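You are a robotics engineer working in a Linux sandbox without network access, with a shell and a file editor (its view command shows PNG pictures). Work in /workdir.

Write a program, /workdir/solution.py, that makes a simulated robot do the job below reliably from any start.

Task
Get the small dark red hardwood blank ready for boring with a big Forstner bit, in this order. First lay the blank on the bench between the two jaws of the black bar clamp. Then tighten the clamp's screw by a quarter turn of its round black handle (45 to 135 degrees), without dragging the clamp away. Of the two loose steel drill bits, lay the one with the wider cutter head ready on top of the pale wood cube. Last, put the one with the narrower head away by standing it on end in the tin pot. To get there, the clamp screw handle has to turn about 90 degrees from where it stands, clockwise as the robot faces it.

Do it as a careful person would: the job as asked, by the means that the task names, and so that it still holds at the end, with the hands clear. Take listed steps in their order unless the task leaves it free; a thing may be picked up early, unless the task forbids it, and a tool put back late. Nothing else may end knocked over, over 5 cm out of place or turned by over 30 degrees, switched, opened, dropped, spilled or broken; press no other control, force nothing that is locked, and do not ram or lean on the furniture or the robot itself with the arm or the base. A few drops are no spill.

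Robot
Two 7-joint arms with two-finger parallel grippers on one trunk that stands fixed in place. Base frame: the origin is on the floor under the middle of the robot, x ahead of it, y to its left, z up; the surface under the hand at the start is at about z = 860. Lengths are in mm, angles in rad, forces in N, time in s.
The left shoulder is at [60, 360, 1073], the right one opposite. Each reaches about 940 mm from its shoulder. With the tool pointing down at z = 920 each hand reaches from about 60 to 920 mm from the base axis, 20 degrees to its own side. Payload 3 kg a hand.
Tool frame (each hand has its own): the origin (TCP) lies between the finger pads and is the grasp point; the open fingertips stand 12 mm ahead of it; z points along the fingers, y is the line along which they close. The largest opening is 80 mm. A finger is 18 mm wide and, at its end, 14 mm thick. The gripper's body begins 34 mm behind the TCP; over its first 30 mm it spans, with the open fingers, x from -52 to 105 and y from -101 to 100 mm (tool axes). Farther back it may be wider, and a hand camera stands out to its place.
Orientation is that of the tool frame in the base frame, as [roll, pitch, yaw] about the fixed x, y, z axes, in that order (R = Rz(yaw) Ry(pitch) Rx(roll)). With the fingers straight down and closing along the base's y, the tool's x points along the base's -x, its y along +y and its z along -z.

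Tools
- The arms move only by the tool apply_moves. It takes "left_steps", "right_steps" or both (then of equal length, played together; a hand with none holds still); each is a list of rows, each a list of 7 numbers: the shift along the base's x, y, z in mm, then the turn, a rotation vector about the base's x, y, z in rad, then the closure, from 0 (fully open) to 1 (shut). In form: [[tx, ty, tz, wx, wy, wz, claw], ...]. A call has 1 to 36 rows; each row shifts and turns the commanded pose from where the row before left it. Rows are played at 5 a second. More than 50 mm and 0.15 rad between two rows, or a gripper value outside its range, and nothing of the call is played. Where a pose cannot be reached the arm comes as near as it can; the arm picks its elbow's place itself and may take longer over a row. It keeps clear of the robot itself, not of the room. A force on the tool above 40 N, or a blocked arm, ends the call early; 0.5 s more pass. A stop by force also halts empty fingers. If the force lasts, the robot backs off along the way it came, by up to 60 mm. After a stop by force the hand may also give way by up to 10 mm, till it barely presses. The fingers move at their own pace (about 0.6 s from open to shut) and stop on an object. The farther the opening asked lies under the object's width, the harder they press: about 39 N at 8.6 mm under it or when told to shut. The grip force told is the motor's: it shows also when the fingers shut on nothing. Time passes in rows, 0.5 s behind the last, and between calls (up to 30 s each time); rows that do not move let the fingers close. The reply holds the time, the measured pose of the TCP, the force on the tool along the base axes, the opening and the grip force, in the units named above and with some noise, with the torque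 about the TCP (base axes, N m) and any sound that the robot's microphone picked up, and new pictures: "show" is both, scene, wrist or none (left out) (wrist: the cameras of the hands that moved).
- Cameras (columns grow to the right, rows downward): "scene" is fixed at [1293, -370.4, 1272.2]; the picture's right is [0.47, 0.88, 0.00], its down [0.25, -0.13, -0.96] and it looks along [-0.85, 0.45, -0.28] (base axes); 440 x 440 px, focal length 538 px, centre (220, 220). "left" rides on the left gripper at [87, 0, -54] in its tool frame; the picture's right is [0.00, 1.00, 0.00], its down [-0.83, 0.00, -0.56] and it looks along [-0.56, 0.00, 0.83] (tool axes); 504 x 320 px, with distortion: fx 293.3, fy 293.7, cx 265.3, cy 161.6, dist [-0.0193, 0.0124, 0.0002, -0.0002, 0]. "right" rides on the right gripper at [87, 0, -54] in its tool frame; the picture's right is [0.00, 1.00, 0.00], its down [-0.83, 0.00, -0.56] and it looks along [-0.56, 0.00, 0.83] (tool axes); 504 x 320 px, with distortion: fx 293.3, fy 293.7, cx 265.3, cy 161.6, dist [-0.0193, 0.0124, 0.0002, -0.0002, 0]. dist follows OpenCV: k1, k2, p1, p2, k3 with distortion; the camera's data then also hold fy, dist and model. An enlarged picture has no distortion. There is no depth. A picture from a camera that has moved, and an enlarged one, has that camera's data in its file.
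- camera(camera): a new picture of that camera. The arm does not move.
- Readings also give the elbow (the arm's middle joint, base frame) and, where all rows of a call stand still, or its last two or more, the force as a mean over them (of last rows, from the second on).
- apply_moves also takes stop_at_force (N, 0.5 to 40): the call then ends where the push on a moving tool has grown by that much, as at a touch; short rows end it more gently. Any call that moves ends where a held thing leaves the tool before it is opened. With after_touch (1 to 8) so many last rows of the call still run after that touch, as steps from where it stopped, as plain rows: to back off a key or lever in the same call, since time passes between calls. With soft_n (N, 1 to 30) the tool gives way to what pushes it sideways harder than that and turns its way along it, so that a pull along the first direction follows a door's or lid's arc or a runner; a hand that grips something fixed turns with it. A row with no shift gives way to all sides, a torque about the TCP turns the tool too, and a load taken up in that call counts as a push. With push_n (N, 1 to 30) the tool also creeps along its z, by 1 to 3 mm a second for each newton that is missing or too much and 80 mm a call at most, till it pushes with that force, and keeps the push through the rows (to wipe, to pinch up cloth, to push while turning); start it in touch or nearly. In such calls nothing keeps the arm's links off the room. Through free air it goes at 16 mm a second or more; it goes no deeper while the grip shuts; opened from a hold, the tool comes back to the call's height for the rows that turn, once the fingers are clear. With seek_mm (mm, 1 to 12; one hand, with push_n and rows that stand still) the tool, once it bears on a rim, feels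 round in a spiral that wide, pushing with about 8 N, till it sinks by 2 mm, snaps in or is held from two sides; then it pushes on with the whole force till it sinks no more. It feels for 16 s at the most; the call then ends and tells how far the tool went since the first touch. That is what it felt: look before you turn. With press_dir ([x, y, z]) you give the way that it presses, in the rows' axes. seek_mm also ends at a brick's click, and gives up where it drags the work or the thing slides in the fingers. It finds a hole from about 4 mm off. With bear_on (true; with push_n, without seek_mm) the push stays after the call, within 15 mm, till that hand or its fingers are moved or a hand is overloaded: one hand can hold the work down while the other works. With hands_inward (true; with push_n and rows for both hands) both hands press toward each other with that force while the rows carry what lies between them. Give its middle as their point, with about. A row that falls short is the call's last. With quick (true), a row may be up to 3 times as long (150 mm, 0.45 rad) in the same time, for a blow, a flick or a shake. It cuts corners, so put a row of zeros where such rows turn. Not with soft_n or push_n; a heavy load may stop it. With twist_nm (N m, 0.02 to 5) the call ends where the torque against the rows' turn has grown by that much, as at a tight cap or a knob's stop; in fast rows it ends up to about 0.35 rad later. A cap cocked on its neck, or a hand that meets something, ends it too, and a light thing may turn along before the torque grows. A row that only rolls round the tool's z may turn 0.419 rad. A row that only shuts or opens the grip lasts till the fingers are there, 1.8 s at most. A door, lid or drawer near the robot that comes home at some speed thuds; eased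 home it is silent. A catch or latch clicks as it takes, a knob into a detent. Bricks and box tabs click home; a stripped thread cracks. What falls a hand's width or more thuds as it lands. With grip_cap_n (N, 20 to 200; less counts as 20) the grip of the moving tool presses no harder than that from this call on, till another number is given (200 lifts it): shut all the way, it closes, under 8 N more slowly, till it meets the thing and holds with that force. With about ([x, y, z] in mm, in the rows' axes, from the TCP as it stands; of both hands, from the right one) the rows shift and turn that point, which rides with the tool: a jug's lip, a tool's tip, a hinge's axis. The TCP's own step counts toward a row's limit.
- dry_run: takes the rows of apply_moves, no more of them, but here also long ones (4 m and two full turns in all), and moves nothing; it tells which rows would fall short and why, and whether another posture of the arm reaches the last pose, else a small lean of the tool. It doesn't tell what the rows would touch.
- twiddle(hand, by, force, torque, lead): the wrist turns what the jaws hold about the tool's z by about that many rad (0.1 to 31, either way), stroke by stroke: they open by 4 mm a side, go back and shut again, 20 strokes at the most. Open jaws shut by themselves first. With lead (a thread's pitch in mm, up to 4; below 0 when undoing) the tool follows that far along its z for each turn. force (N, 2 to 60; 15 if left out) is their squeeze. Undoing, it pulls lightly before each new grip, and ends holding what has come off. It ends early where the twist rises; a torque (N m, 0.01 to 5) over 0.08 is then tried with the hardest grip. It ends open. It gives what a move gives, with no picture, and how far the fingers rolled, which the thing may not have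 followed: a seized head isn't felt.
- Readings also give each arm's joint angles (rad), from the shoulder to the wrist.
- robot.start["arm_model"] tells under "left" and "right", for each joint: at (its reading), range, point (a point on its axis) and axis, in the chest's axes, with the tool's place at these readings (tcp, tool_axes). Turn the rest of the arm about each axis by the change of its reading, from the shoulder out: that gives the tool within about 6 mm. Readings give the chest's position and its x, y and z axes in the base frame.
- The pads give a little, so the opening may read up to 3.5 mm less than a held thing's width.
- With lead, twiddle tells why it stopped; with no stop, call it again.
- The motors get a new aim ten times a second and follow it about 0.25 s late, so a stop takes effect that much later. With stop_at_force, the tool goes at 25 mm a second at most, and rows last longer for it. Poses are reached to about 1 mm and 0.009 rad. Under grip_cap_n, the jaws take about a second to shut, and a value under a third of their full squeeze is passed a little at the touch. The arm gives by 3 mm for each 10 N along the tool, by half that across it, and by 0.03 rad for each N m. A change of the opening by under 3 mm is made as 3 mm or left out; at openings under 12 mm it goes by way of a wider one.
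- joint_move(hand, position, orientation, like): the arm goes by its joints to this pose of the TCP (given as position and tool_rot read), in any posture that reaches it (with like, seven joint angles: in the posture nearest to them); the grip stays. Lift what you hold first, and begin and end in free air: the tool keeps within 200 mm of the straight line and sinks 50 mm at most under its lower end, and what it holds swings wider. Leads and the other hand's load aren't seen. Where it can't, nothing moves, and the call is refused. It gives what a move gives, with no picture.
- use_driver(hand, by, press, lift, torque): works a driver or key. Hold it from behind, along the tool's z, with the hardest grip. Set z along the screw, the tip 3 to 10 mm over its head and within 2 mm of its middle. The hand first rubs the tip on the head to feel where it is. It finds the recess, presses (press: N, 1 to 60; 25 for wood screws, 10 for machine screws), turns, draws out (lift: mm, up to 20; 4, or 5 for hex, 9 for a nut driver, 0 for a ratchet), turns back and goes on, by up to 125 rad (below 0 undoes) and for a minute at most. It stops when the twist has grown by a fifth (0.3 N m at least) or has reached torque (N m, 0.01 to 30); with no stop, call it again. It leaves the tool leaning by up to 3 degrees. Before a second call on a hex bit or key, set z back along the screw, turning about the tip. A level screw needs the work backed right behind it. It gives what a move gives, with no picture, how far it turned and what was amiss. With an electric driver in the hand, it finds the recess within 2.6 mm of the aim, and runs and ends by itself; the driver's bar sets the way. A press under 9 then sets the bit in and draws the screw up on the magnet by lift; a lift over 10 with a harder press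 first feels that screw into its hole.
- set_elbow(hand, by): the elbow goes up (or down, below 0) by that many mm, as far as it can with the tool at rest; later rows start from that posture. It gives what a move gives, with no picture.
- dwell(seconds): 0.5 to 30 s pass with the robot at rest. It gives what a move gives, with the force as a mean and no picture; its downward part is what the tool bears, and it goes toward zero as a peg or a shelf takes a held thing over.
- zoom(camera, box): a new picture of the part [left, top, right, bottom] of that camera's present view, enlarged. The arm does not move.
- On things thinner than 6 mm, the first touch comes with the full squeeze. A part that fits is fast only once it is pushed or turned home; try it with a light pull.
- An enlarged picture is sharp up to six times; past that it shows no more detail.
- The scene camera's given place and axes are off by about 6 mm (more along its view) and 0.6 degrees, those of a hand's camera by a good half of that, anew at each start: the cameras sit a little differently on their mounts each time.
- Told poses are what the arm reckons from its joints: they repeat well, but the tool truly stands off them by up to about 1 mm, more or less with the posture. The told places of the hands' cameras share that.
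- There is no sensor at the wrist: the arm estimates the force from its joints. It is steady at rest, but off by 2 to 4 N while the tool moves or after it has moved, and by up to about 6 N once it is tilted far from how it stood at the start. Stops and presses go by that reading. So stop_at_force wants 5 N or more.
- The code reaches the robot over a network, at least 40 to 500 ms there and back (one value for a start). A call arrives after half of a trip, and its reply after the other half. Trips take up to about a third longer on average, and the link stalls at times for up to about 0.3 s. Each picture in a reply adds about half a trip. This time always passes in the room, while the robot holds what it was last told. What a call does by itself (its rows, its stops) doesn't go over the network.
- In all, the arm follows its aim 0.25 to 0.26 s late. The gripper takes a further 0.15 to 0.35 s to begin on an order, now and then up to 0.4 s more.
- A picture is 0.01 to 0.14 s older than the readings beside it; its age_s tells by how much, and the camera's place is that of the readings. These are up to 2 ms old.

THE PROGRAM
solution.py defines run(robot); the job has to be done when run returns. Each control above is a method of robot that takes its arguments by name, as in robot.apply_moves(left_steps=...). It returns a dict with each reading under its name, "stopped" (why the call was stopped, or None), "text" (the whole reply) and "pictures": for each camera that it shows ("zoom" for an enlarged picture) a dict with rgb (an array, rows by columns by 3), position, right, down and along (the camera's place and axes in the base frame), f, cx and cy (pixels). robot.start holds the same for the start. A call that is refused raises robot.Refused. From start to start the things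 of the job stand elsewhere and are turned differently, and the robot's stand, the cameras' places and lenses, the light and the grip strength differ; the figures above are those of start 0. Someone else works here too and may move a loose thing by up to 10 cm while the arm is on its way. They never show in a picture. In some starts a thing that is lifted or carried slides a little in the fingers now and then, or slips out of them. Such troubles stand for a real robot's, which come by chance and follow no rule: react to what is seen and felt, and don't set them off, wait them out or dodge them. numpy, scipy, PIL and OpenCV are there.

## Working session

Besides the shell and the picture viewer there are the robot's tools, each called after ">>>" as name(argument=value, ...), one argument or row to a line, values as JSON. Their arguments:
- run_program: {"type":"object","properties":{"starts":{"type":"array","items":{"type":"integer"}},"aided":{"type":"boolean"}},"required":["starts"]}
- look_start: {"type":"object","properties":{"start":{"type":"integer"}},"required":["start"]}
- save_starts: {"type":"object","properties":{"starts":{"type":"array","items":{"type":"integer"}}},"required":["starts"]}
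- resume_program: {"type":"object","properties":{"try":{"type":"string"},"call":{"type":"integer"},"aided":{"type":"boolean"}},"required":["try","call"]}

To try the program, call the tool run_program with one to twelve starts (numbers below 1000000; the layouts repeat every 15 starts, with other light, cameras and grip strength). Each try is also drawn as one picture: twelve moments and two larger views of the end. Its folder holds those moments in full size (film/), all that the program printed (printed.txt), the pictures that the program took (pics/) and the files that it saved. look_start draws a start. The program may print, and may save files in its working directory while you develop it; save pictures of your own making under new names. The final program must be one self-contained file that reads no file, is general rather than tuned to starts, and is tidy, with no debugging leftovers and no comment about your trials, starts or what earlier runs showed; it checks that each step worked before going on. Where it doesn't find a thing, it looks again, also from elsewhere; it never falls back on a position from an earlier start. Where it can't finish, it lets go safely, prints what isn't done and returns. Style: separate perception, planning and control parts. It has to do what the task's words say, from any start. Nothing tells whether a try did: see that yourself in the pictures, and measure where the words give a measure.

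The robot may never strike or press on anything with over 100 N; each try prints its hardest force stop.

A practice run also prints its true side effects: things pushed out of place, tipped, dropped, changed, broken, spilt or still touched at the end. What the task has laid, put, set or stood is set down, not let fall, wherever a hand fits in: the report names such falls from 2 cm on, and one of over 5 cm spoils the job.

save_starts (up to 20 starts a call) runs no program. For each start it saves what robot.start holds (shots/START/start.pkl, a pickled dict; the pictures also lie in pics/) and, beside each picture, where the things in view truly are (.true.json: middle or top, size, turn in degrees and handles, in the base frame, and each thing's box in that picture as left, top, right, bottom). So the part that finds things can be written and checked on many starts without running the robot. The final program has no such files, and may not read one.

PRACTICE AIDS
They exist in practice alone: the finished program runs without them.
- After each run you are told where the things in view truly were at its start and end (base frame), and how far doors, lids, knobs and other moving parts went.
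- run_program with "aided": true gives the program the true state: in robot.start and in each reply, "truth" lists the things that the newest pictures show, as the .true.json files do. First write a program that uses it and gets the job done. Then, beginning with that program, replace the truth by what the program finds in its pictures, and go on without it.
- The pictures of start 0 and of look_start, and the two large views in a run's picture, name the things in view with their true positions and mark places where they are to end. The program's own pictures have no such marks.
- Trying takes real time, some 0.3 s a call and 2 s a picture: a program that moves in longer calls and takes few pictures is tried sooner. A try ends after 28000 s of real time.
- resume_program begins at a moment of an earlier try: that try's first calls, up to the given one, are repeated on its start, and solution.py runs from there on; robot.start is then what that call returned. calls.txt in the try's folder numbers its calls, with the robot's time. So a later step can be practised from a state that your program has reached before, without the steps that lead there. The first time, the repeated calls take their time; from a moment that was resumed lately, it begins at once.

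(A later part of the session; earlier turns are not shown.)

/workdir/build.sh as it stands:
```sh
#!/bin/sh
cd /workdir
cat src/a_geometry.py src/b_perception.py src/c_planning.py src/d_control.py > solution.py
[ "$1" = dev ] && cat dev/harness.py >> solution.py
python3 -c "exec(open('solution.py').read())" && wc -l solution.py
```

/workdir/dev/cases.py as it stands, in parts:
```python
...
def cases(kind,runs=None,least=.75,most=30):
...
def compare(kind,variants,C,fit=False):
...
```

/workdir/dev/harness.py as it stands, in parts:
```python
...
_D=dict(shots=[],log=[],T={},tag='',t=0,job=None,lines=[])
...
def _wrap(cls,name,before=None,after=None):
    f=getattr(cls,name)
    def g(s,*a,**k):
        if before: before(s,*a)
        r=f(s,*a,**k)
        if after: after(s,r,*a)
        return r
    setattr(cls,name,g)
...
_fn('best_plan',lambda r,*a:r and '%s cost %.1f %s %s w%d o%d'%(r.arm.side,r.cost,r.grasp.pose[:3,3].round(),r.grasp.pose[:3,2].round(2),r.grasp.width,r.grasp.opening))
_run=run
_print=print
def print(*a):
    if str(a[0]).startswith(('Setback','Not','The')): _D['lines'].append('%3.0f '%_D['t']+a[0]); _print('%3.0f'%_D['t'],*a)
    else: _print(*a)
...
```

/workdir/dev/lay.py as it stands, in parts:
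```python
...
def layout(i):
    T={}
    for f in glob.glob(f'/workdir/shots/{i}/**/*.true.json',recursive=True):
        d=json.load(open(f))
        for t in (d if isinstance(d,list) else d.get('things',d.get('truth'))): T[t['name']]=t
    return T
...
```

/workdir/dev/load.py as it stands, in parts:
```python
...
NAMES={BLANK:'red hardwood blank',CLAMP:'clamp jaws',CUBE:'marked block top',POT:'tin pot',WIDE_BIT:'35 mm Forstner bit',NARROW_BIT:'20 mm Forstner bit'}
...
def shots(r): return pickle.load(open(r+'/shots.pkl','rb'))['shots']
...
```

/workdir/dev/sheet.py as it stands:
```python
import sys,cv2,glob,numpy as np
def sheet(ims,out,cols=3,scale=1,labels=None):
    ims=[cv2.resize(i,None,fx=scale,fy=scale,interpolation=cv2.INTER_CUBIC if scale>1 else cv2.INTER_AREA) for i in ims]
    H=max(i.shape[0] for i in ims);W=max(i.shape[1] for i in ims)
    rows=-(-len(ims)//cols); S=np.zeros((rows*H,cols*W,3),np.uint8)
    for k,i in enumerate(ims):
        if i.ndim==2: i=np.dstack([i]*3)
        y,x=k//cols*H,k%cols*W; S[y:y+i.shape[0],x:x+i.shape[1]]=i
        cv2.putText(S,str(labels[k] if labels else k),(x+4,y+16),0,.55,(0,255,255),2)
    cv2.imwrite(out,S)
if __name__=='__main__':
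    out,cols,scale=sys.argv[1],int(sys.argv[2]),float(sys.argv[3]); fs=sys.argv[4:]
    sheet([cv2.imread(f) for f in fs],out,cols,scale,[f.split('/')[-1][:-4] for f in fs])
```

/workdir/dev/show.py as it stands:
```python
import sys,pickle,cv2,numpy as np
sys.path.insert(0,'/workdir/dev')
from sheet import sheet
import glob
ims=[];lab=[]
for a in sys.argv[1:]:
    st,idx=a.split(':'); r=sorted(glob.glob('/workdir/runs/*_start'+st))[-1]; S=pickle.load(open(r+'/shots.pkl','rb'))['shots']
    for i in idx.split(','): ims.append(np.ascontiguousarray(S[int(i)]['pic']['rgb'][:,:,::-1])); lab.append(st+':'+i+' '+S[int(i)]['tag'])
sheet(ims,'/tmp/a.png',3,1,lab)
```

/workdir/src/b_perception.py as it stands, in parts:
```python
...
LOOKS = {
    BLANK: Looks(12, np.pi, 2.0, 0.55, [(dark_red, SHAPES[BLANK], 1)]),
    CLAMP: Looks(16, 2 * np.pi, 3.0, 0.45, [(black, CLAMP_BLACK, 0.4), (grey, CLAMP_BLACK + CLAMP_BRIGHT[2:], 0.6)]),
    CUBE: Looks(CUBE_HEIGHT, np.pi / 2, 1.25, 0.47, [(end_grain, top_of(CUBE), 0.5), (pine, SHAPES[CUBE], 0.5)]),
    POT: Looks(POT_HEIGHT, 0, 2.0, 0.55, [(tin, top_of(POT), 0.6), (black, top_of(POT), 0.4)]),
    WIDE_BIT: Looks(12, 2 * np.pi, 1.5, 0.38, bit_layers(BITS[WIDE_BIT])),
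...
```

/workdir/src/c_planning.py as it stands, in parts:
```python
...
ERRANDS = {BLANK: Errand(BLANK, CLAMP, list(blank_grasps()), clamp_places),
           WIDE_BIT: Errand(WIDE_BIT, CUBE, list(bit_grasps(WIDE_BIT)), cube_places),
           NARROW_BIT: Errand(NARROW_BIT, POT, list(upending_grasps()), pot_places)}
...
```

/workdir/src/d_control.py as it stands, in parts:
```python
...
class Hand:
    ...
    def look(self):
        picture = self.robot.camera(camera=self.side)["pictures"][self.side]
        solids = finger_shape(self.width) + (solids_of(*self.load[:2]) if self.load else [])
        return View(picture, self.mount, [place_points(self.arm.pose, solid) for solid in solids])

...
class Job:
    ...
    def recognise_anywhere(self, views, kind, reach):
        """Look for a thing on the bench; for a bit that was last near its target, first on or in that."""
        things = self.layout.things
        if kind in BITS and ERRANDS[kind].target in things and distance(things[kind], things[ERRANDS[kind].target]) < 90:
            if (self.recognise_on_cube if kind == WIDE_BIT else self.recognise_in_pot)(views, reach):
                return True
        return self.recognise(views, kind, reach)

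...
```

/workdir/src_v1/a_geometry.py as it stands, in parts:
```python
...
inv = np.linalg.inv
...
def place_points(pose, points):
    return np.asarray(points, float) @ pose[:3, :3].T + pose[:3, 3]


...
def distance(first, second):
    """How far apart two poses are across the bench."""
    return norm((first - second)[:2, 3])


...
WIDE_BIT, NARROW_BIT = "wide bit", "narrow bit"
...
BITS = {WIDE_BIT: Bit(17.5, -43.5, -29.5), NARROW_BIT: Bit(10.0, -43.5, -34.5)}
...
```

```bash
cd /workdir && python3 - <<'E'
s=open('src/d_control.py').read()
a='''        things = self.layout.things
        if kind in BITS and ERRANDS[kind].target in things and distance(things[kind], things[ERRANDS[kind].target]) < 90:
            if (self.recognise_on_cube if kind == WIDE_BIT else self.recognise_in_pot)(views, reach):
                return True
'''
b='''        target = self.layout.things.get(ERRANDS[kind].target) if kind in BITS else None
        if target is not None and distance(self.layout.things[kind], target) < 90:
            if (self.recognise_on_cube if kind == WIDE_BIT else self.recognise_in_pot)(views, reach):
                return True
'''
assert a in s
open('src/d_control.py','w').write(s.replace(a,b))
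s=open('dev/harness.py').read()
s=s.replace("_run=run\n","""def _before_release(h,place):
    if h.load.kind!=NARROW_BIT: _D['tag']='resting '+h.load.kind; h.look()
_wrap(Hand,'release',before=_before_release)
_run=run
""")
open('dev/harness.py','w').write(s)
E
cat dev/t7.py; cat > dev/v3.py <<'E'
exec(open('dev/cases.py').read())
k=sys.argv[1]
compare(k,{'base':LOOKS[k].layers},list(cases(k,least=.6)),True)
E
(python3 dev/v3.py cube > /tmp/p0 & python3 dev/v3.py pot > /tmp/p1; wait; cat /tmp/p0 /tmp/p1); ./build.sh dev
```

```text
# false positives: search each kind with the true one blanked out and all others masked
exec(open('dev/load.py').read())
import collections
res=collections.defaultdict(list)
for r in RUNS[int(sys.argv[1])::2]:
    S=shots(r); M=mounts(r,S); V=[view_of(s,M[s['hand']]) for s in S[:6]]; T=S[5]['things']
    sol=lambda ks:[place_points(T[k],x) for k in ks for x in SHAPES[k]]
    order=[CLAMP,CUBE,POT,BLANK,WIDE_BIT,NARROW_BIT]
    for n,k in enumerate(order):
        vs=[v.without(sol(order[:n])) for v in V]; t=time.time(); out=[]
        for sc,P in candidates(vs,k,WORK_AREA.centre,400):
            Q=refined(vs,k,P); a,sh=likeness(vs,k,Q); e=norm(err(k,Q,T[k])[:2]); 
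            out.append('%s%.2f/%.2f/%.1f'%('*' if e<6 else '',sc,a,sh)+('/%.2f'%head_breadth(vs,k,Q) if k in BITS else ''))
        print(r[-7:],k.ljust(10),*out,'%.0fs'%(time.time()-t),flush=True)
base         | near 56 [0.57 0.72 0.88] 21:6 err [ 1.6  4.  11.8] 39:24 | far 34 [0.46 0.68 0.78] 39:4 err [ 3.3  7.5 11.4] 33:0
base         | near 38 [0.74 0.75 0.8 ] 35:21 err [1.5 2.5 3.2] 33:1 | far 25 [0.75 0.8  0.88] 23:5 err [1.1 2.1 3.4] 35:2
1683 solution.py
```

>>> run_program(
  starts=[35,39,44,45,47,52,55,57],
  aided=true,
)

```text
start 35: the program ran to its end; ended at 274 s after 110 calls; force stops 0; side effects: none; picture: runs/014_start35/film.png
truly, at the start (base frame, mm): red hardwood blank middle [591.0, 96.0, 870.0], turned 64.0 degrees; clamp jaws top [596.0, 277.0, 859.0], turned -174.0 degrees; clamp screw handle middle [440.0, 257.0, 874.0], turned to 0.0 degrees (shut 0.0, open 2880.0); 35 mm Forstner bit middle [508.0, 58.0, 872.0], turned -90.0 degrees; marked block top top [465.0, -56.0, 925.0], turned -118.0 degrees; 20 mm Forstner bit middle [713.0, 89.0, 868.0], turned -90.0 degrees; tin pot middle [884.0, 22.0, 910.0], turned 105.0 degrees; speed dial middle [647.0, 539.0, 1284.0], turned to -55.0 degrees (shut -55.0, open 55.0); drill press power switch middle [619.0, 546.0, 1338.0], turned to -14.0 degrees (shut -14.0, open 14.0); drill press lamp switch middle [661.0, 546.0, 1342.0], turned to -14.0 degrees (shut -14.0, open 14.0); drill quill middle [640.0, 600.0, 1274.0], slid to -0.0 (shut 0.0, open 60.0); Forstner bit middle [640.0, 600.0, 1179.0], turned to 0.0 degrees (shut 0.0, open 360.0); drill table middle [639.0, 607.0, 1000.0], slid to -0.0 (shut -4.0, open 60.0); bar clamp middle [546.0, 301.0,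 875.0], turned -174.0 degrees; orange marker cap middle [606.0, -73.0, 866.0], turned -169.0 degrees; opener plate middle [577.0, -107.0, 861.0], turned -70.0 degrees
truly, at the end (base frame, mm): red hardwood blank middle [599.0, 273.0, 870.0], turned 6.0 degrees; clamp jaws top [595.0, 278.0, 859.0], turned -174.0 degrees; clamp screw handle middle [440.0, 259.0, 874.0], turned to 93.1 degrees (shut 0.0, open 2880.0); 35 mm Forstner bit middle [467.0, -57.0, 938.0], turned -44.0 degrees; marked block top top [465.0, -56.0, 925.0], turned -118.0 degrees; 20 mm Forstner bit middle [889.0, 19.0, 909.0], turned 143.0 degrees; tin pot middle [884.0, 22.0, 910.0], turned 105.0 degrees; drill press power switch middle [619.0, 546.0, 1338.0], turned to -14.0 degrees (shut -14.0, open 14.0); speed dial middle [647.0, 539.0, 1284.0], turned to -55.0 degrees (shut -55.0, open 55.0); clamp release tab middle [479.0, 317.0, 875.0], turned to -0.0 degrees (shut 0.0, open 7.0); Forstner bit middle [640.0, 600.0, 1179.0], turned to 0.0 degrees (shut 0.0, open 360.0); sliding jaw middle [506.0, 313.0, 875.0], slid to 0.1 (shut 100.0, open -60.0); drill quill middle [640.0, 600.0, 1274.0], slid to -0.0 (shut 0.0, open 60.0); drill press lamp switch middle [661.0, 546.0, 1342.0], turned to -14.0 degrees (shut -14.0, open 14.0); sanding block middle [465.0, 570.0, 875.0], turned -84.0 degrees; swivel pad middle [540.0, 269.0, 874.0], slid to 0.8 (shut -1.0, open 25.0)
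truly, parts that move: clamp screw handle turns from 0 (shut) to 2880 (open) degrees: 0 at the start, 0 to 93.4 on the way, 93.1 at the end; speed dial turns from -55 (shut) to 55 (open) degrees: -55 at the start, -55 to -55 on the way, -55 at the end; drill press power switch turns from -14 (shut) to 14 (open) degrees: -14 at the start, -14 to -14 on the way, -14 at the end; drill press lamp switch turns from -14 (shut) to 14 (open) degrees: -14 at the start, -14 to -14 on the way, -14 at the end; drill quill slides from 0 (shut) to 60 (open) mm: -0 at the start, -0 to -0 on the way, -0 at the end; Forstner bit turns from 0 (shut) to 360 (open) degrees: 0 at the start, 0 to 0 on the way, 0 at the end; drill table slides from -4 (shut) to 60 (open) mm: -0 at the start, -0 to -0 on the way, -0 at the end; clamp release tab turns from 0 (shut) to 7 (open) degrees: -0 at the start, -0 to -0 on the way, -0 at the end
274 The job is done.

start 39: the program ran to its end; ended at 318 s after 110 calls; force stops 0; side effects: none; picture: runs/014_start39/film.png
truly, at the start (base frame, mm): red hardwood blank middle [702.0, 41.0, 870.0], turned 29.0 degrees; clamp jaws top [685.0, 136.0, 859.0], turned 180.0 degrees; clamp screw handle middle [527.0, 134.0, 874.0], turned to 0.0 degrees (shut 0.0, open 2880.0); 35 mm Forstner bit middle [608.0, 8.0, 872.0], turned -90.0 degrees; marked block top top [594.0, -104.0, 925.0], turned -148.0 degrees; 20 mm Forstner bit middle [813.0, 39.0, 868.0], turned -90.0 degrees; tin pot middle [846.0, 263.0, 910.0], turned -107.0 degrees; drill press power switch middle [719.0, 496.0, 1338.0], turned to -14.0 degrees (shut -14.0, open 14.0); speed dial middle [747.0, 489.0, 1284.0], turned to -55.0 degrees (shut -55.0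, open 55.0); drill quill middle [740.0, 550.0, 1274.0], slid to -0.0 (shut 0.0, open 60.0); Forstner bit middle [740.0, 550.0, 1179.0], turned to 0.0 degrees (shut 0.0, open 360.0); marked wood block middle [594.0, -104.0, 893.0], turned -148.0 degrees; green marker middle [618.0, -207.0, 866.0], turned -118.0 degrees; opener plate middle [677.0, -157.0, 861.0], turned -70.0 degrees; orange marker cap middle [706.0, -123.0, 866.0], turned -169.0 degrees; opener plate middle [763.0, -107.0, 863.0], turned -20.0 degrees
truly, at the end (base frame, mm): red hardwood blank middle [686.0, 133.0, 870.0], turned -1.0 degrees; clamp jaws top [685.0, 139.0, 859.0], turned -179.0 degrees; clamp screw handle middle [529.0, 135.0, 874.0], turned to 91.2 degrees (shut 0.0, open 2880.0); 35 mm Forstner bit middle [596.0, -104.0, 937.0], turned -73.0 degrees; marked block top top [594.0, -104.0, 925.0], turned -148.0 degrees; 20 mm Forstner bit middle [859.0, 261.0, 909.0], turned 158.0 degrees; tin pot middle [846.0, 263.0, 910.0], turned -107.0 degrees; sanding block middle [565.0, 520.0, 875.0], turned -84.0 degrees; drill press power switch middle [719.0, 496.0, 1338.0], turned to -14.0 degrees (shut -14.0, open 14.0); speed dial middle [747.0, 489.0, 1284.0], turned to -55.0 degrees (shut -55.0, open 55.0); Forstner bit middle [740.0, 550.0, 1179.0], turned to 0.0 degrees (shut 0.0, open 360.0); drill quill middle [740.0, 550.0, 1274.0], slid to -0.0 (shut 0.0, open 60.0); clamp release tab middle [574.0, 189.0, 875.0], turned to -0.0 degrees (shut 0.0, open 7.0)
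truly, parts that move: clamp screw handle turns from 0 (shut) to 2880 (open) degrees: 0 at the start, 0 to 91.2 on the way, 91.2 at the end; drill press power switch turns from -14 (shut) to 14 (open) degrees: -14 at the start, -14 to -14 on the way, -14 at the end; speed dial turns from -55 (shut) to 55 (open) degrees: -55 at the start, -55 to -55 on the way, -55 at the end; drill quill slides from 0 (shut) to 60 (open) mm: -0 at the start, -0 to -0 on the way, -0 at the end; Forstner bit turns from 0 (shut) to 360 (open) degrees: 0 at the start, 0 to 0 on the way, 0 at the end; swivel pad slides from -1 (shut) to 25 (open) mm: 0 at the start, 0 to 0.8 on the way, 0.8 at the end; clamp release tab turns from 0 (shut) to 7 (open) degrees: -0 at the start, -0 to -0 on the way, -0 at the end; sliding jaw slides from 100 (shut) to -60 (open) mm: -0 at the start, -0 to 0.6 on the way, 0.6 at the end
172   found clamp [685. 128. 860.] -3 err [ -0.4 -10.2]
318 The job is done.

start 44: the program ran to its end; ended at 287 s after 110 calls; force stops 0; side effects: none; picture: runs/014_start44/film.png
truly, at the start (base frame, mm): red hardwood blank middle [697.0, 69.0, 870.0], turned 105.0 degrees; clamp jaws top [685.0, 186.0, 859.0], turned 180.0 degrees; clamp screw handle middle [527.0, 184.0, 874.0], turned to 0.0 degrees (shut 0.0, open 2880.0); 35 mm Forstner bit middle [608.0, 58.0, 872.0], turned -90.0 degrees; marked block top top [587.0, -52.0, 925.0], turned 159.0 degrees; 20 mm Forstner bit middle [813.0, 89.0, 868.0], turned -90.0 degrees; tin pot middle [855.0, 219.0, 910.0], turned -168.0 degrees; green marker middle [618.0, -157.0, 866.0], turned -118.0 degrees; marked wood block middle [587.0, -52.0, 893.0], turned 159.0 degrees; opener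 plate middle [677.0, -107.0, 861.0], turned -70.0 degrees; orange marker cap middle [706.0, -73.0, 866.0], turned -169.0 degrees; opener plate middle [763.0, -57.0, 863.0], turned -20.0 degrees; opener plate middle [753.0, -3.0, 863.0], turned 110.0 degrees; clamp release tab middle [573.0, 237.0, 875.0], turned to -0.0 degrees (shut 0.0, open 7.0); opener plate middle [799.0, -32.0, 863.0], turned -130.0 degrees; sliding jaw middle [599.0, 230.0, 875.0], slid to -0.0 (shut 100.0, open -60.0)
truly, at the end (base frame, mm): red hardwood blank middle [685.0, 182.0, 870.0], turned 1.0 degrees; clamp jaws top [686.0, 188.0, 859.0], turned -180.0 degrees; clamp screw handle middle [529.0, 186.0, 874.0], turned to 91.1 degrees (shut 0.0, open 2880.0); 35 mm Forstner bit middle [591.0, -51.0, 937.0], turned -33.0 degrees; marked block top top [587.0, -52.0, 925.0], turned 159.0 degrees; 20 mm Forstner bit middle [862.0, 218.0, 909.0], turned 158.0 degrees; tin pot middle [855.0, 219.0, 910.0], turned -168.0 degrees; clamp release tab middle [574.0, 240.0, 875.0], turned to -0.0 degrees (shut 0.0, open 7.0); sliding jaw middle [601.0, 233.0, 875.0], slid to 0.6 (shut 100.0, open -60.0)
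truly, parts that move: clamp screw handle turns from 0 (shut) to 2880 (open) degrees: 0 at the start, 0 to 91.1 on the way, 91.1 at the end; clamp release tab turns from 0 (shut) to 7 (open) degrees: -0 at the start, -0 to -0 on the way, -0 at the end; sliding jaw slides from 100 (shut) to -60 (open) mm: -0 at the start, -0 to 0.7 on the way, 0.6 at the end; swivel pad slides from -1 (shut) to 25 (open) mm: 0 at the start, 0 to 0.8 on the way, 0.8 at the end
287 The job is done.

start 45: the program ran to its end; ended at 286 s after 107 calls; force stops 0; side effects: none; picture: runs/014_start45/film.png
truly, at the start (base frame, mm): red hardwood blank middle [600.0, 118.0, 870.0], turned 24.0 degrees; clamp jaws top [585.0, 186.0, 859.0], turned 180.0 degrees; clamp screw handle middle [427.0, 184.0, 874.0], turned to 0.0 degrees (shut 0.0, open 2880.0); 35 mm Forstner bit middle [508.0, 58.0, 872.0], turned -90.0 degrees; marked block top top [465.0, -56.0, 925.0], turned -118.0 degrees; 20 mm Forstner bit middle [713.0, 89.0, 868.0], turned -90.0 degrees; tin pot middle [897.0, -14.0, 910.0], turned 67.0 degrees; opener plate middle [577.0, -107.0, 861.0], turned -70.0 degrees; marked wood block middle [465.0, -56.0, 893.0], turned -118.0 degrees; green marker middle [518.0, -157.0, 866.0], turned -118.0 degrees; orange marker cap middle [606.0, -73.0, 866.0], turned -169.0 degrees; opener plate middle [663.0, -57.0, 863.0], turned -20.0 degrees; opener plate middle [653.0, -3.0, 863.0], turned 110.0 degrees; opener plate middle [699.0, -32.0, 863.0], turned -130.0 degrees; parts bag middle [709.0, -28.0, 862.0]; clamp release tab middle [473.0, 238.0, 875.0], turned to -0.0 degrees (shut 0.0, open 7.0)
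truly, at the end (base frame, mm): red hardwood blank middle [585.0, 181.0, 870.0], turned -1.0 degrees; clamp jaws top [584.0, 185.0, 859.0], turned 179.0 degrees; clamp screw handle middle [429.0, 184.0, 874.0], turned to 89.6 degrees (shut 0.0, open 2880.0); 35 mm Forstner bit middle [467.0, -56.0, 937.0], turned -42.0 degrees; marked block top top [465.0, -56.0, 925.0], turned -118.0 degrees; 20 mm Forstner bit middle [890.0, -15.0, 908.0], turned 174.0 degrees; tin pot middle [897.0, -14.0, 910.0], turned 67.0 degrees; clamp release tab middle [474.0, 238.0, 875.0], turned to -0.0 degrees (shut 0.0, open 7.0); sliding jaw middle [501.0, 230.0, 875.0], slid to 1.0 (shut 100.0, open -60.0); swivel pad middle [530.0, 183.0, 874.0], slid to 0.7 (shut -1.0, open 25.0); green marker middle [518.0, -157.0, 866.0], turned -118.0 degrees
truly, parts that move: clamp screw handle turns from 0 (shut) to 2880 (open) degrees: 0 at the start, 0 to 89.9 on the way, 89.6 at the end; clamp release tab turns from 0 (shut) to 7 (open) degrees: -0 at the start, -0 to -0 on the way, -0 at the end; sliding jaw slides from 100 (shut) to -60 (open) mm: -0 at the start, -0 to 1 on the way, 1 at the end; drill table slides from -4 (shut) to 60 (open) mm: -0 at the start, -0 to -0 on the way, -0 at the end; swivel pad slides from -1 (shut) to 25 (open) mm: 0 at the start, 0 to 0.7 on the way, 0.7 at the end
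117   found clamp [583. 175. 860.] -3 err [ -2.1 -11.4]
251   in hand narrow bit [ 4.1  1.2 -1.4] tilt 152 width 18.6
286 The job is done.

start 47: the program ran to its end; ended at 301 s after 109 calls; force stops 0; side effects: none; picture: runs/014_start47/film.png
truly, at the start (base frame, mm): red hardwood blank middle [636.0, 11.0, 870.0], turned 83.0 degrees; clamp jaws top [635.0, 186.0, 859.0], turned 180.0 degrees; clamp screw handle middle [477.0, 184.0, 874.0], turned to 0.0 degrees (shut 0.0, open 2880.0); 35 mm Forstner bit middle [558.0, 58.0, 872.0], turned -90.0 degrees; marked block top top [541.0, -63.0, 925.0], turned 85.0 degrees; 20 mm Forstner bit middle [763.0, 89.0, 868.0], turned -90.0 degrees; tin pot middle [748.0, 350.0, 910.0], turned -7.0 degrees; speed dial middle [697.0, 539.0, 1284.0], turned to -55.0 degrees (shut -55.0, open 55.0); drill press power switch middle [669.0, 546.0, 1338.0], turned to -14.0 degrees (shut -14.0, open 14.0); drill press lamp switch middle [711.0, 546.0, 1342.0], turned to -14.0 degrees (shut -14.0, open 14.0); clamp release tab middle [523.0, 237.0, 875.0], turned to -0.0 degrees (shut 0.0, open 7.0); sliding jaw middle [549.0, 230.0, 875.0], slid to -0.0 (shut 100.0, open -60.0); drill quill middle [690.0, 600.0, 1274.0], slid to -0.0 (shut 0.0, open 60.0); Forstner bit middle [690.0, 600.0, 1179.0], turned to 0.0 degrees (shut 0.0, open 360.0); marked wood block middle [541.0, -63.0, 893.0], turned 85.0 degrees; swivel pad middle [578.0, 184.0, 874.0], slid to 0.0 (shut -1.0, open 25.0)
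truly, at the end (base frame, mm): red hardwood blank middle [634.0, 182.0, 870.0], turned 179.0 degrees; clamp jaws top [636.0, 189.0, 859.0], turned -179.0 degrees; clamp screw handle middle [480.0, 185.0, 874.0], turned to 88.8 degrees (shut 0.0, open 2880.0); 35 mm Forstner bit middle [543.0, -65.0, 937.0], turned -115.0 degrees; marked block top top [541.0, -63.0, 925.0], turned 85.0 degrees; 20 mm Forstner bit middle [754.0, 349.0, 909.0], turned 157.0 degrees; tin pot middle [748.0, 350.0, 910.0], turned -7.0 degrees; drill press power switch middle [669.0, 546.0, 1338.0], turned to -14.0 degrees (shut -14.0, open 14.0); speed dial middle [697.0, 539.0, 1284.0], turned to -55.0 degrees (shut -55.0, open 55.0); clamp release tab middle [524.0, 239.0, 875.0], turned to -0.0 degrees (shut 0.0, open 7.0); Forstner bit middle [690.0, 600.0, 1179.0], turned to 0.0 degrees (shut 0.0, open 360.0); sanding block middle [515.0, 570.0, 875.0], turned -84.0 degrees; drill quill middle [690.0, 600.0, 1274.0], slid to -0.0 (shut 0.0, open 60.0); sliding jaw middle [550.0, 233.0, 875.0], slid to 0.4 (shut 100.0, open -60.0); drill press lamp switch middle [711.0, 546.0, 1342.0], turned to -14.0 degrees (shut -14.0, open 14.0)
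truly, parts that move: clamp screw handle turns from 0 (shut) to 2880 (open) degrees: 0 at the start, 0 to 88.8 on the way, 88.8 at the end; speed dial turns from -55 (shut) to 55 (open) degrees: -55 at the start, -55 to -55 on the way, -55 at the end; drill press power switch turns from -14 (shut) to 14 (open) degrees: -14 at the start, -14 to -14 on the way, -14 at the end; drill press lamp switch turns from -14 (shut) to 14 (open) degrees: -14 at the start, -14 to -14 on the way, -14 at the end; clamp release tab turns from 0 (shut) to 7 (open) degrees: -0 at the start, -0 to -0 on the way, -0 at the end; sliding jaw slides from 100 (shut) to -60 (open) mm: -0 at the start, -0 to 0.5 on the way, 0.4 at the end; drill quill slides from 0 (shut) to 60 (open) mm: -0 at the start, -0 to -0 on the way, -0 at the end; Forstner bit turns from 0 (shut) to 360 (open) degrees: 0 at the start, 0 to 0 on the way, 0 at the end
 43   press None [690.0, 600.0, 1179.0]
301 The job is done.

start 52: the program ran to its end; ended at 298 s after 109 calls; force stops 0; side effects: none; picture: runs/014_start52/film.png
truly, at the start (base frame, mm): red hardwood blank middle [635.0, -2.0, 870.0], turned -70.0 degrees; clamp jaws top [635.0, 136.0, 859.0], turned 180.0 degrees; clamp screw handle middle [477.0, 134.0, 874.0], turned to 0.0 degrees (shut 0.0, open 2880.0); 35 mm Forstner bit middle [558.0, 8.0, 872.0], turned -90.0 degrees; marked block top top [488.0, -100.0, 925.0], turned 1.0 degrees; 20 mm Forstner bit middle [763.0, 39.0, 868.0], turned -90.0 degrees; tin pot middle [958.0, -123.0, 910.0], turned -136.0 degrees; marked wood block middle [488.0, -100.0, 893.0], turned 1.0 degrees; green marker middle [568.0, -207.0, 866.0], turned -118.0 degrees; opener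 plate middle [627.0, -157.0, 861.0], turned -70.0 degrees; orange marker cap middle [656.0, -123.0, 866.0], turned -169.0 degrees; sliding jaw middle [549.0, 180.0, 875.0], slid to -0.0 (shut 100.0, open -60.0); clamp release tab middle [523.0, 187.0, 875.0], turned to -0.0 degrees (shut 0.0, open 7.0); swivel pad middle [578.0, 134.0, 874.0], slid to 0.0 (shut -1.0, open 25.0); bar clamp middle [587.0, 166.0, 875.0], turned 180.0 degrees; opener plate middle [713.0, -107.0, 863.0], turned -20.0 degrees
truly, at the end (base frame, mm): red hardwood blank middle [634.0, 134.0, 870.0], turned -179.0 degrees; clamp jaws top [636.0, 137.0, 859.0], turned 180.0 degrees; clamp screw handle middle [481.0, 135.0, 874.0], turned to 89.4 degrees (shut 0.0, open 2880.0); 35 mm Forstner bit middle [489.0, -99.0, 937.0], turned -17.0 degrees; marked block top top [488.0, -100.0, 925.0], turned 1.0 degrees; 20 mm Forstner bit middle [962.0, -122.0, 909.0], turned 180.0 degrees; tin pot middle [958.0, -123.0, 910.0], turned -136.0 degrees; sanding block middle [515.0, 520.0, 875.0], turned -84.0 degrees; clamp release tab middle [526.0, 188.0, 875.0], turned to -0.0 degrees (shut 0.0, open 7.0); table crank middle [593.0, 685.0, 1017.0], turned to -0.0 degrees (shut -180.0, open 2700.0); drill table middle [689.0, 557.0, 1000.0], slid to -0.0 (shut -4.0, open 60.0); sliding jaw middle [552.0, 181.0, 875.0], slid to 1.3 (shut 100.0, open -60.0); green marker middle [568.0, -207.0, 866.0], turned -118.0 degrees; marked wood block middle [488.0, -100.0, 893.0], turned 1.0 degrees
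truly, parts that move: clamp screw handle turns from 0 (shut) to 2880 (open) degrees: 0 at the start, 0 to 89.4 on the way, 89.4 at the end; sliding jaw slides from 100 (shut) to -60 (open) mm: -0 at the start, -0 to 1.3 on the way, 1.3 at the end; clamp release tab turns from 0 (shut) to 7 (open) degrees: -0 at the start, -0 to -0 on the way, -0 at the end; swivel pad slides from -1 (shut) to 25 (open) mm: 0 at the start, 0 to 0.7 on the way, 0.7 at the end; table crank turns from -180 (shut) to 2700 (open) degrees: -0 at the start, -0 to -0 on the way, -0 at the end; drill table slides from -4 (shut) to 60 (open) mm: -0 at the start, -0 to -0 on the way, -0 at the end
298 The job is done.

start 55: the program ran to its end; ended at 283 s after 110 calls; force stops 0; side effects: none; picture: runs/014_start55/film.png
truly, at the start (base frame, mm): red hardwood blank middle [605.0, 30.0, 870.0], turned 165.0 degrees; clamp jaws top [585.0, 136.0, 859.0], turned 180.0 degrees; clamp screw handle middle [427.0, 134.0, 874.0], turned to 0.0 degrees (shut 0.0, open 2880.0); 35 mm Forstner bit middle [508.0, 8.0, 872.0], turned -90.0 degrees; marked block top top [465.0, -106.0, 925.0], turned -118.0 degrees; 20 mm Forstner bit middle [713.0, 39.0, 868.0], turned -90.0 degrees; tin pot middle [732.0, 279.0, 910.0], turned -167.0 degrees; clamp release tab middle [473.0, 188.0, 875.0], turned to -0.0 degrees (shut 0.0, open 7.0); sliding jaw middle [499.0, 180.0, 875.0], slid to -0.0 (shut 100.0, open -60.0); drill press power switch middle [619.0, 496.0, 1338.0], turned to -14.0 degrees (shut -14.0, open 14.0); swivel pad middle [528.0, 134.0, 874.0], slid to 0.0 (shut -1.0, open 25.0); orange marker cap middle [606.0, -123.0, 866.0], turned -169.0 degrees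; opener plate middle [663.0, -107.0, 863.0], turned -20.0 degrees; opener plate middle [577.0, -157.0, 861.0], turned -70.0 degrees; opener plate middle [699.0, -82.0, 863.0], turned -130.0 degrees; parts bag middle [709.0, -78.0, 862.0]
truly, at the end (base frame, mm): red hardwood blank middle [586.0, 133.0, 870.0], turned -1.0 degrees; clamp jaws top [585.0, 142.0, 859.0], turned -178.0 degrees; clamp screw handle middle [428.0, 135.0, 874.0], turned to 87.8 degrees (shut 0.0, open 2880.0); 35 mm Forstner bit middle [469.0, -106.0, 937.0], turned -43.0 degrees; marked block top top [465.0, -106.0, 925.0], turned -118.0 degrees; 20 mm Forstner bit middle [734.0, 279.0, 904.0], turned 137.0 degrees; tin pot middle [732.0, 279.0, 910.0], turned -166.0 degrees; drill press power switch middle [619.0, 496.0, 1338.0], turned to -14.0 degrees (shut -14.0, open 14.0); sanding block middle [465.0, 520.0, 875.0], turned -84.0 degrees; drill table middle [639.0, 557.0, 1000.0], slid to -0.0 (shut -4.0, open 60.0); clamp release tab middle [472.0, 190.0, 875.0], turned to -0.0 degrees (shut 0.0, open 7.0); sliding jaw middle [498.0, 184.0, 875.0], slid to 0.2 (shut 100.0, open -60.0); green marker middle [518.0, -207.0, 866.0], turned -118.0 degrees; marked wood block middle [465.0, -106.0, 893.0], turned -118.0 degrees
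truly, parts that move: clamp screw handle turns from 0 (shut) to 2880 (open) degrees: 0 at the start, 0 to 87.8 on the way, 87.8 at the end; clamp release tab turns from 0 (shut) to 7 (open) degrees: -0 at the start, -0 to -0 on the way, -0 at the end; sliding jaw slides from 100 (shut) to -60 (open) mm: -0 at the start, -0 to 0.3 on the way, 0.2 at the end; drill press power switch turns from -14 (shut) to 14 (open) degrees: -14 at the start, -14 to -14 on the way, -14 at the end; swivel pad slides from -1 (shut) to 25 (open) mm: 0 at the start, 0 to 0.7 on the way, 0.7 at the end; drill table slides from -4 (shut) to 60 (open) mm: -0 at the start, -0 to -0 on the way, -0 at the end
 40   found cube [ 471. -100.  860.] 67 err [6.2 5.6]
255   in hand narrow bit [ 1.5 -0.2 -6.1] tilt 173 width 18.6
283 The job is done.

start 57: the program ran to its end; ended at 292 s after 110 calls; force stops 0; side effects: none; picture: runs/014_start57/film.png
truly, at the start (base frame, mm): red hardwood blank middle [642.0, 0.0, 870.0], turned 94.0 degrees; clamp jaws top [619.0, 156.0, 859.0], turned 177.0 degrees; clamp screw handle middle [462.0, 161.0, 874.0], turned to 0.0 degrees (shut 0.0, open 2880.0); 35 mm Forstner bit middle [558.0, -42.0, 872.0], turned -90.0 degrees; marked block top top [515.0, -156.0, 925.0], turned -118.0 degrees; 20 mm Forstner bit middle [763.0, -11.0, 868.0], turned -90.0 degrees; tin pot middle [805.0, 172.0, 910.0], turned -68.0 degrees; speed dial middle [697.0, 439.0, 1284.0], turned to -55.0 degrees (shut -55.0, open 55.0); drill press power switch middle [669.0, 446.0, 1338.0], turned to -14.0 degrees (shut -14.0, open 14.0); drill press lamp switch middle [711.0, 446.0, 1342.0], turned to -14.0 degrees (shut -14.0, open 14.0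); Forstner bit middle [690.0, 500.0, 1179.0], turned to 0.0 degrees (shut 0.0, open 360.0); drill quill middle [690.0, 500.0, 1274.0], slid to -0.0 (shut 0.0, open 60.0); drill table middle [689.0, 507.0, 1000.0], slid to -0.0 (shut -4.0, open 60.0); feed lever middle [791.0, 555.0, 1310.0], turned to -0.0 degrees (shut 0.0, open 160.0); sliding jaw middle [536.0, 204.0, 875.0], slid to -0.0 (shut 100.0, open -60.0); bar clamp middle [573.0, 188.0, 875.0], turned 177.0 degrees
truly, at the end (base frame, mm): red hardwood blank middle [620.0, 152.0, 870.0], turned -2.0 degrees; clamp jaws top [618.0, 156.0, 859.0], turned 176.0 degrees; clamp screw handle middle [461.0, 163.0, 874.0], turned to 91.9 degrees (shut 0.0, open 2880.0); 35 mm Forstner bit middle [522.0, -153.0, 937.0], turned -39.0 degrees; marked block top top [515.0, -156.0, 925.0], turned -118.0 degrees; tin pot middle [805.0, 172.0, 910.0], turned -68.0 degrees; drill press power switch middle [669.0, 446.0, 1338.0], turned to -14.0 degrees (shut -14.0, open 14.0); Forstner bit middle [690.0, 500.0, 1179.0], turned to 0.0 degrees (shut 0.0, open 360.0); speed dial middle [697.0, 439.0, 1284.0], turned to -55.0 degrees (shut -55.0, open 55.0); drill quill middle [690.0, 500.0, 1274.0], slid to -0.0 (shut 0.0, open 60.0); sanding block middle [515.0, 470.0, 875.0], turned -84.0 degrees; table crank middle [593.0, 635.0, 1017.0], turned to -0.0 degrees (shut -180.0, open 2700.0); drill press lamp switch middle [711.0, 446.0, 1342.0], turned to -14.0 degrees (shut -14.0, open 14.0); clamp release tab middle [509.0, 214.0, 875.0], turned to -0.0 degrees (shut 0.0, open 7.0); drill table middle [689.0, 507.0, 1000.0], slid to -0.0 (shut -4.0, open 60.0); sliding jaw middle [535.0, 206.0, 875.0], slid to -0.3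 (shut 100.0, open -60.0)
truly, parts that move: clamp screw handle turns from 0 (shut) to 2880 (open) degrees: 0 at the start, 0 to 91.9 on the way, 91.9 at the end; speed dial turns from -55 (shut) to 55 (open) degrees: -55 at the start, -55 to -55 on the way, -55 at the end; drill press power switch turns from -14 (shut) to 14 (open) degrees: -14 at the start, -14 to -14 on the way, -14 at the end; drill press lamp switch turns from -14 (shut) to 14 (open) degrees: -14 at the start, -14 to -14 on the way, -14 at the end; Forstner bit turns from 0 (shut) to 360 (open) degrees: 0 at the start, 0 to 0 on the way, 0 at the end; drill quill slides from 0 (shut) to 60 (open) mm: -0 at the start, -0 to -0 on the way, -0 at the end; drill table slides from -4 (shut) to 60 (open) mm: -0 at the start, -0 to -0 on the way, -0 at the end; feed lever turns from 0 (shut) to 160 (open) degrees: -0 at the start, -0 to -0 on the way, -0 at the end
292 The job is done.
```

```bash
cd /workdir && cat > dev/inhand.py <<'E'
exec(open('dev/load.py').read())
for r in sorted(glob.glob('runs/%s*'%sys.argv[1])):
    S=shots(r); out=[]
    for i,s in enumerate(S):
        if s['held']==NARROW_BIT and NAMES[NARROW_BIT] in s['seen']:
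            t=s['truth'][NAMES[NARROW_BIT]]; P=s['tool']@s['hold']
            out.append('%d: d%s tilt %d nominal %.0f w%.1f'%(i,place_points(inv(P),t['centre']).round(1),t['tilt'],np.degrees(np.arccos(P[2,0])),s['width']))
    fin=[s['truth'][NAMES[NARROW_BIT]] for s in S if s['tag']=='seek narrow bit']
    print(r[-7:],' | '.join(out),'->',fin and fin[-1]['tilt'])
E
python3 dev/inhand.py '01[234]'; python3 dev/show.py 55:19,20,21 52:19,20,21
```

```text
start34 19: d[ 0.5  0.6 -0.9] tilt 150 nominal 149 w18.5 | 20: d[ 0.5  0.1 -0.7] tilt 179 nominal 180 w18.5 -> 180
start30 19: d[ 2.5 -1.  -3.2] tilt 153 nominal 149 w18.6 | 20: d[ 2.4 -0.2 -3.9] tilt 176 nominal 180 w18.6 -> 158
start31 19: d[ 2.1 -0.4 -3.2] tilt 133 nominal 129 w18.7 | 20: d[ 0.6  0.1 -4.2] tilt 175 nominal 180 w18.7 -> 180
start33 19: d[ 1.   0.4 -0.3] tilt 139 nominal 139 w18.8 | 20: d[ 0.9  0.5 -0.4] tilt 179 nominal 180 w18.8 -> 180
start35 19: d[ 1.2 -1.3  0.2] tilt 149 nominal 149 w18.8 | 20: d[ 1.8  0.1 -1.1] tilt 90 nominal 90 w18.8 | 21: d[ 1.6 -1.4 -0.4] tilt 149 nominal 149 w18.8 | 22: d[1.7 0.1 0.2] tilt 90 nominal 90 w18.8 | 23: d[ 1.  -1.2  0. ] tilt 149 nominal 149 w18.8 | 24: d[ 1.5 -0.4 -1. ] tilt 90 nominal 90 w18.8 | 25: d[ 1.3 -1.2 -0.2] tilt 149 nominal 149 w18.6 | 26: d[ 0.8  0.1 -0.7] tilt 90 nominal 90 w18.6 | 27: d[ 0.9 -0.8 -0.8] tilt 150 nominal 149 w18.6 | 28: d[ 1.4  0.6 -1.2] tilt 90 nominal 90 w18.6 | 29: d[ 1.2 -1.7 -0.4] tilt 149 nominal 149 w18.6 | 30: d[ 1.   1.1 -1.6] tilt 91 nominal 90 w18.6 | 31: d[ 1.6 -1.9 -0.4] tilt 149 nominal 149 w18.6 | 32: d[ 1.   0.  -1.2] tilt 90 nominal 90 w18.6 | 33: d[ 1.1 -0.8 -0.9] tilt 150 nominal 149 w18.6 | 34: d[ 1.9  0.2 -1.6] tilt 91 nominal 90 w18.6 | 35: d[ 1.6 -0.8 -1.1] tilt 149 nominal 149 w18.6 | 36: d[ 1.7 -0.  -0.6] tilt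 91 nominal 90 w18.6 | 37: d[ 1.2 -1.6 -0.2] tilt 150 nominal 149 w18.6 | 38: d[ 1.3 -0.5 -0. ] tilt 90 nominal 90 w18.6 | 39: d[ 1.4 -0.8 -1.3] tilt 149 nominal 149 w18.6 | 40: d[ 1.9 -0.2 -0.9] tilt 90 nominal 90 w18.6 | 41: d[ 1.2 -1.2 -0.5] tilt 149 nominal 149 w18.6 | 42: d[ 1.6  0.8 -0.6] tilt 91 nominal 90 w18.6 | 43: d[ 2.  -0.7 -0.7] tilt 150 nominal 149 w18.6 | 44: d[ 1.5  0.3 -1.3] tilt 91 nominal 90 w18.6 | 45: d[ 1.  -1.5 -1.7] tilt 150 nominal 149 w18.6 | 46: d[ 1.5  0.7 -1.7] tilt 91 nominal 90 w18.6 | 47: d[ 1.6 -1.4 -1.3] tilt 150 nominal 149 w18.6 -> []
start37 19: d[ 2.1 -1.4 -0.2] tilt 159 nominal 159 w18.6 | 20: d[ 3.3 -1.2  0.5] tilt 179 nominal 180 w18.6 -> 180
start39  -> []
start41 19: d[1.1 0.  0.1] tilt 129 nominal 129 w18.6 | 20: d[1.5 1.2 0.5] tilt 179 nominal 180 w18.6 -> 180
start43 19: d[ 0.5 -0.  -0.9] tilt 141 nominal 139 w18.7 | 20: d[ 2.7  0.2 -3.8] tilt 175 nominal 180 w18.7 -> 155
start35 21: d[ 2.  -1.6  0.1] tilt 150 nominal 149 w18.8 | 22: d[ 1.5 -1.   0.7] tilt 179 nominal 180 w18.8 -> 180
start39 21: d[-0.5  1.6 -2.8] tilt 133 nominal 129 w18.8 | 22: d[ 0.1  1.3 -3.8] tilt 176 nominal 180 w18.8 -> 180
start44 21: d[-0.5 -1.8 -1.1] tilt 139 nominal 139 w18.8 | 22: d[ 0.4 -0.6 -0.8] tilt 180 nominal 180 w18.8 -> 180
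start45 21: d[ 4.1  1.2 -1.4] tilt 152 nominal 149 w18.6 | 22: d[ 3.3  0.6 -2. ] tilt 177 nominal 180 w18.6 -> 160
start47 21: d[ 1.   0.7 -0.3] tilt 114 nominal 114 w18.7 | 22: d[ 0.6 -0.5  0. ] tilt 179 nominal 180 w18.7 -> 180
start52 21: d[-0.1 -0.4  0.2] tilt 150 nominal 149 w18.7 | 22: d[ 2.1 -0.7 -1.2] tilt 179 nominal 180 w18.7 -> 180
start55 21: d[ 1.2 -0.4 -2.6] tilt 118 nominal 114 w18.6 | 22: d[ 1.5 -0.2 -6.1] tilt 173 nominal 180 w18.6 -> 145
start57 21: d[1.7 0.  1. ] tilt 129 nominal 129 w18.7 | 22: d[1.4 0.5 0.5] tilt 179 nominal 180 w18.7 -> 180
```

View /tmp/a.png

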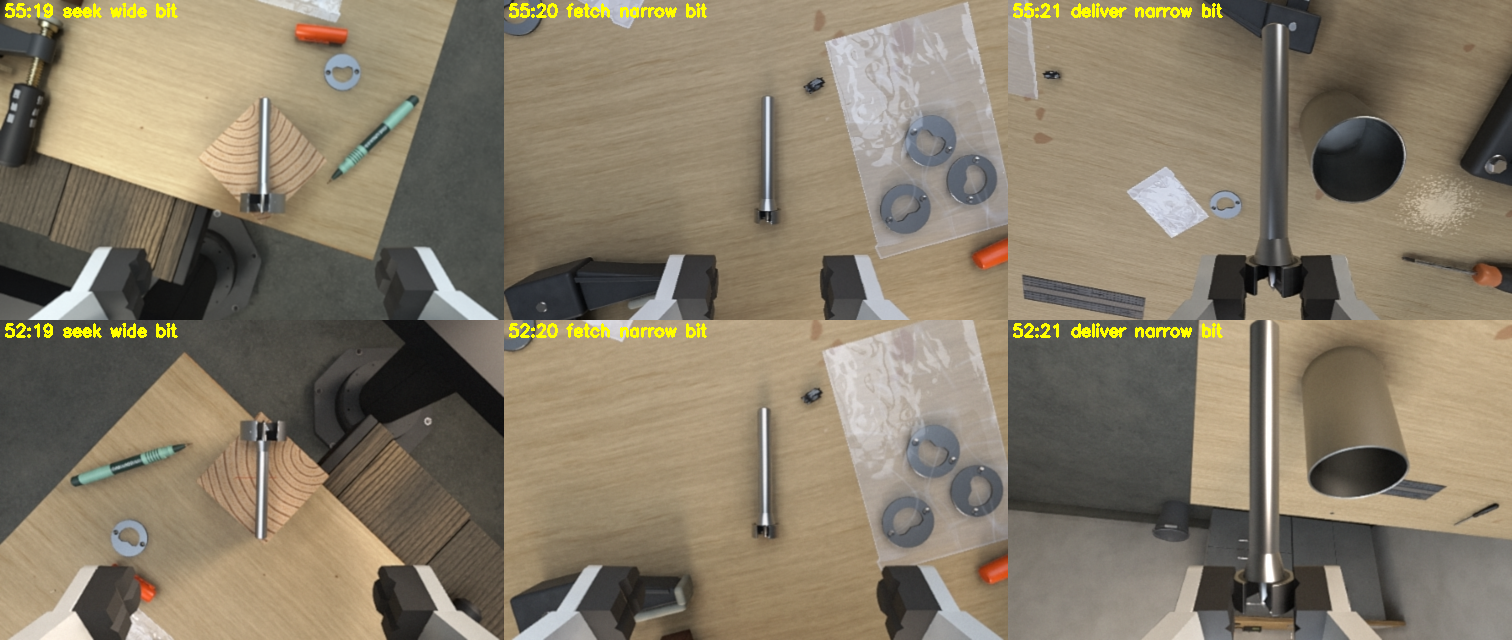

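```bash
cd /workdir && grep -n "shot" runs/014_start47/trace.txt | head -5; python3 - <<'E'
exec(open('dev/load.py').read())
print([(i,s['tag']) for i,s in enumerate(shots('runs/014_start47')) if 'rest' in s['tag']])
E
python3 dev/show.py 47:3,9,18 57:3,18 52:18
```

```text
2:  3 shot 0 right [ 484.  -40. 1201.] [0.5 0.  0.1 1.6 0.1 1.7 0.6]
3:  8 shot 1 right [ 650.  -50. 1094.] [ 0.4  0.4  0.2  1.4 -0.3  1.4 -1. ]
4: 12 shot 2 right [ 770.  -47. 1196.] [ 0.1  0.4  0.4  1.4 -0.4  0.8 -2.7]
5: 28 shot 3 left [ 630.  191. 1161.] [-0.2  0.1  0.5  1.7 -0.2  1.4  1.8]
6: 34 shot 4 left [ 486.  109. 1199.] [-0.1 -0.1  0.6  1.8  0.2  1.7  0.4]
[(9, 'resting blank'), (18, 'resting wide bit')]
```

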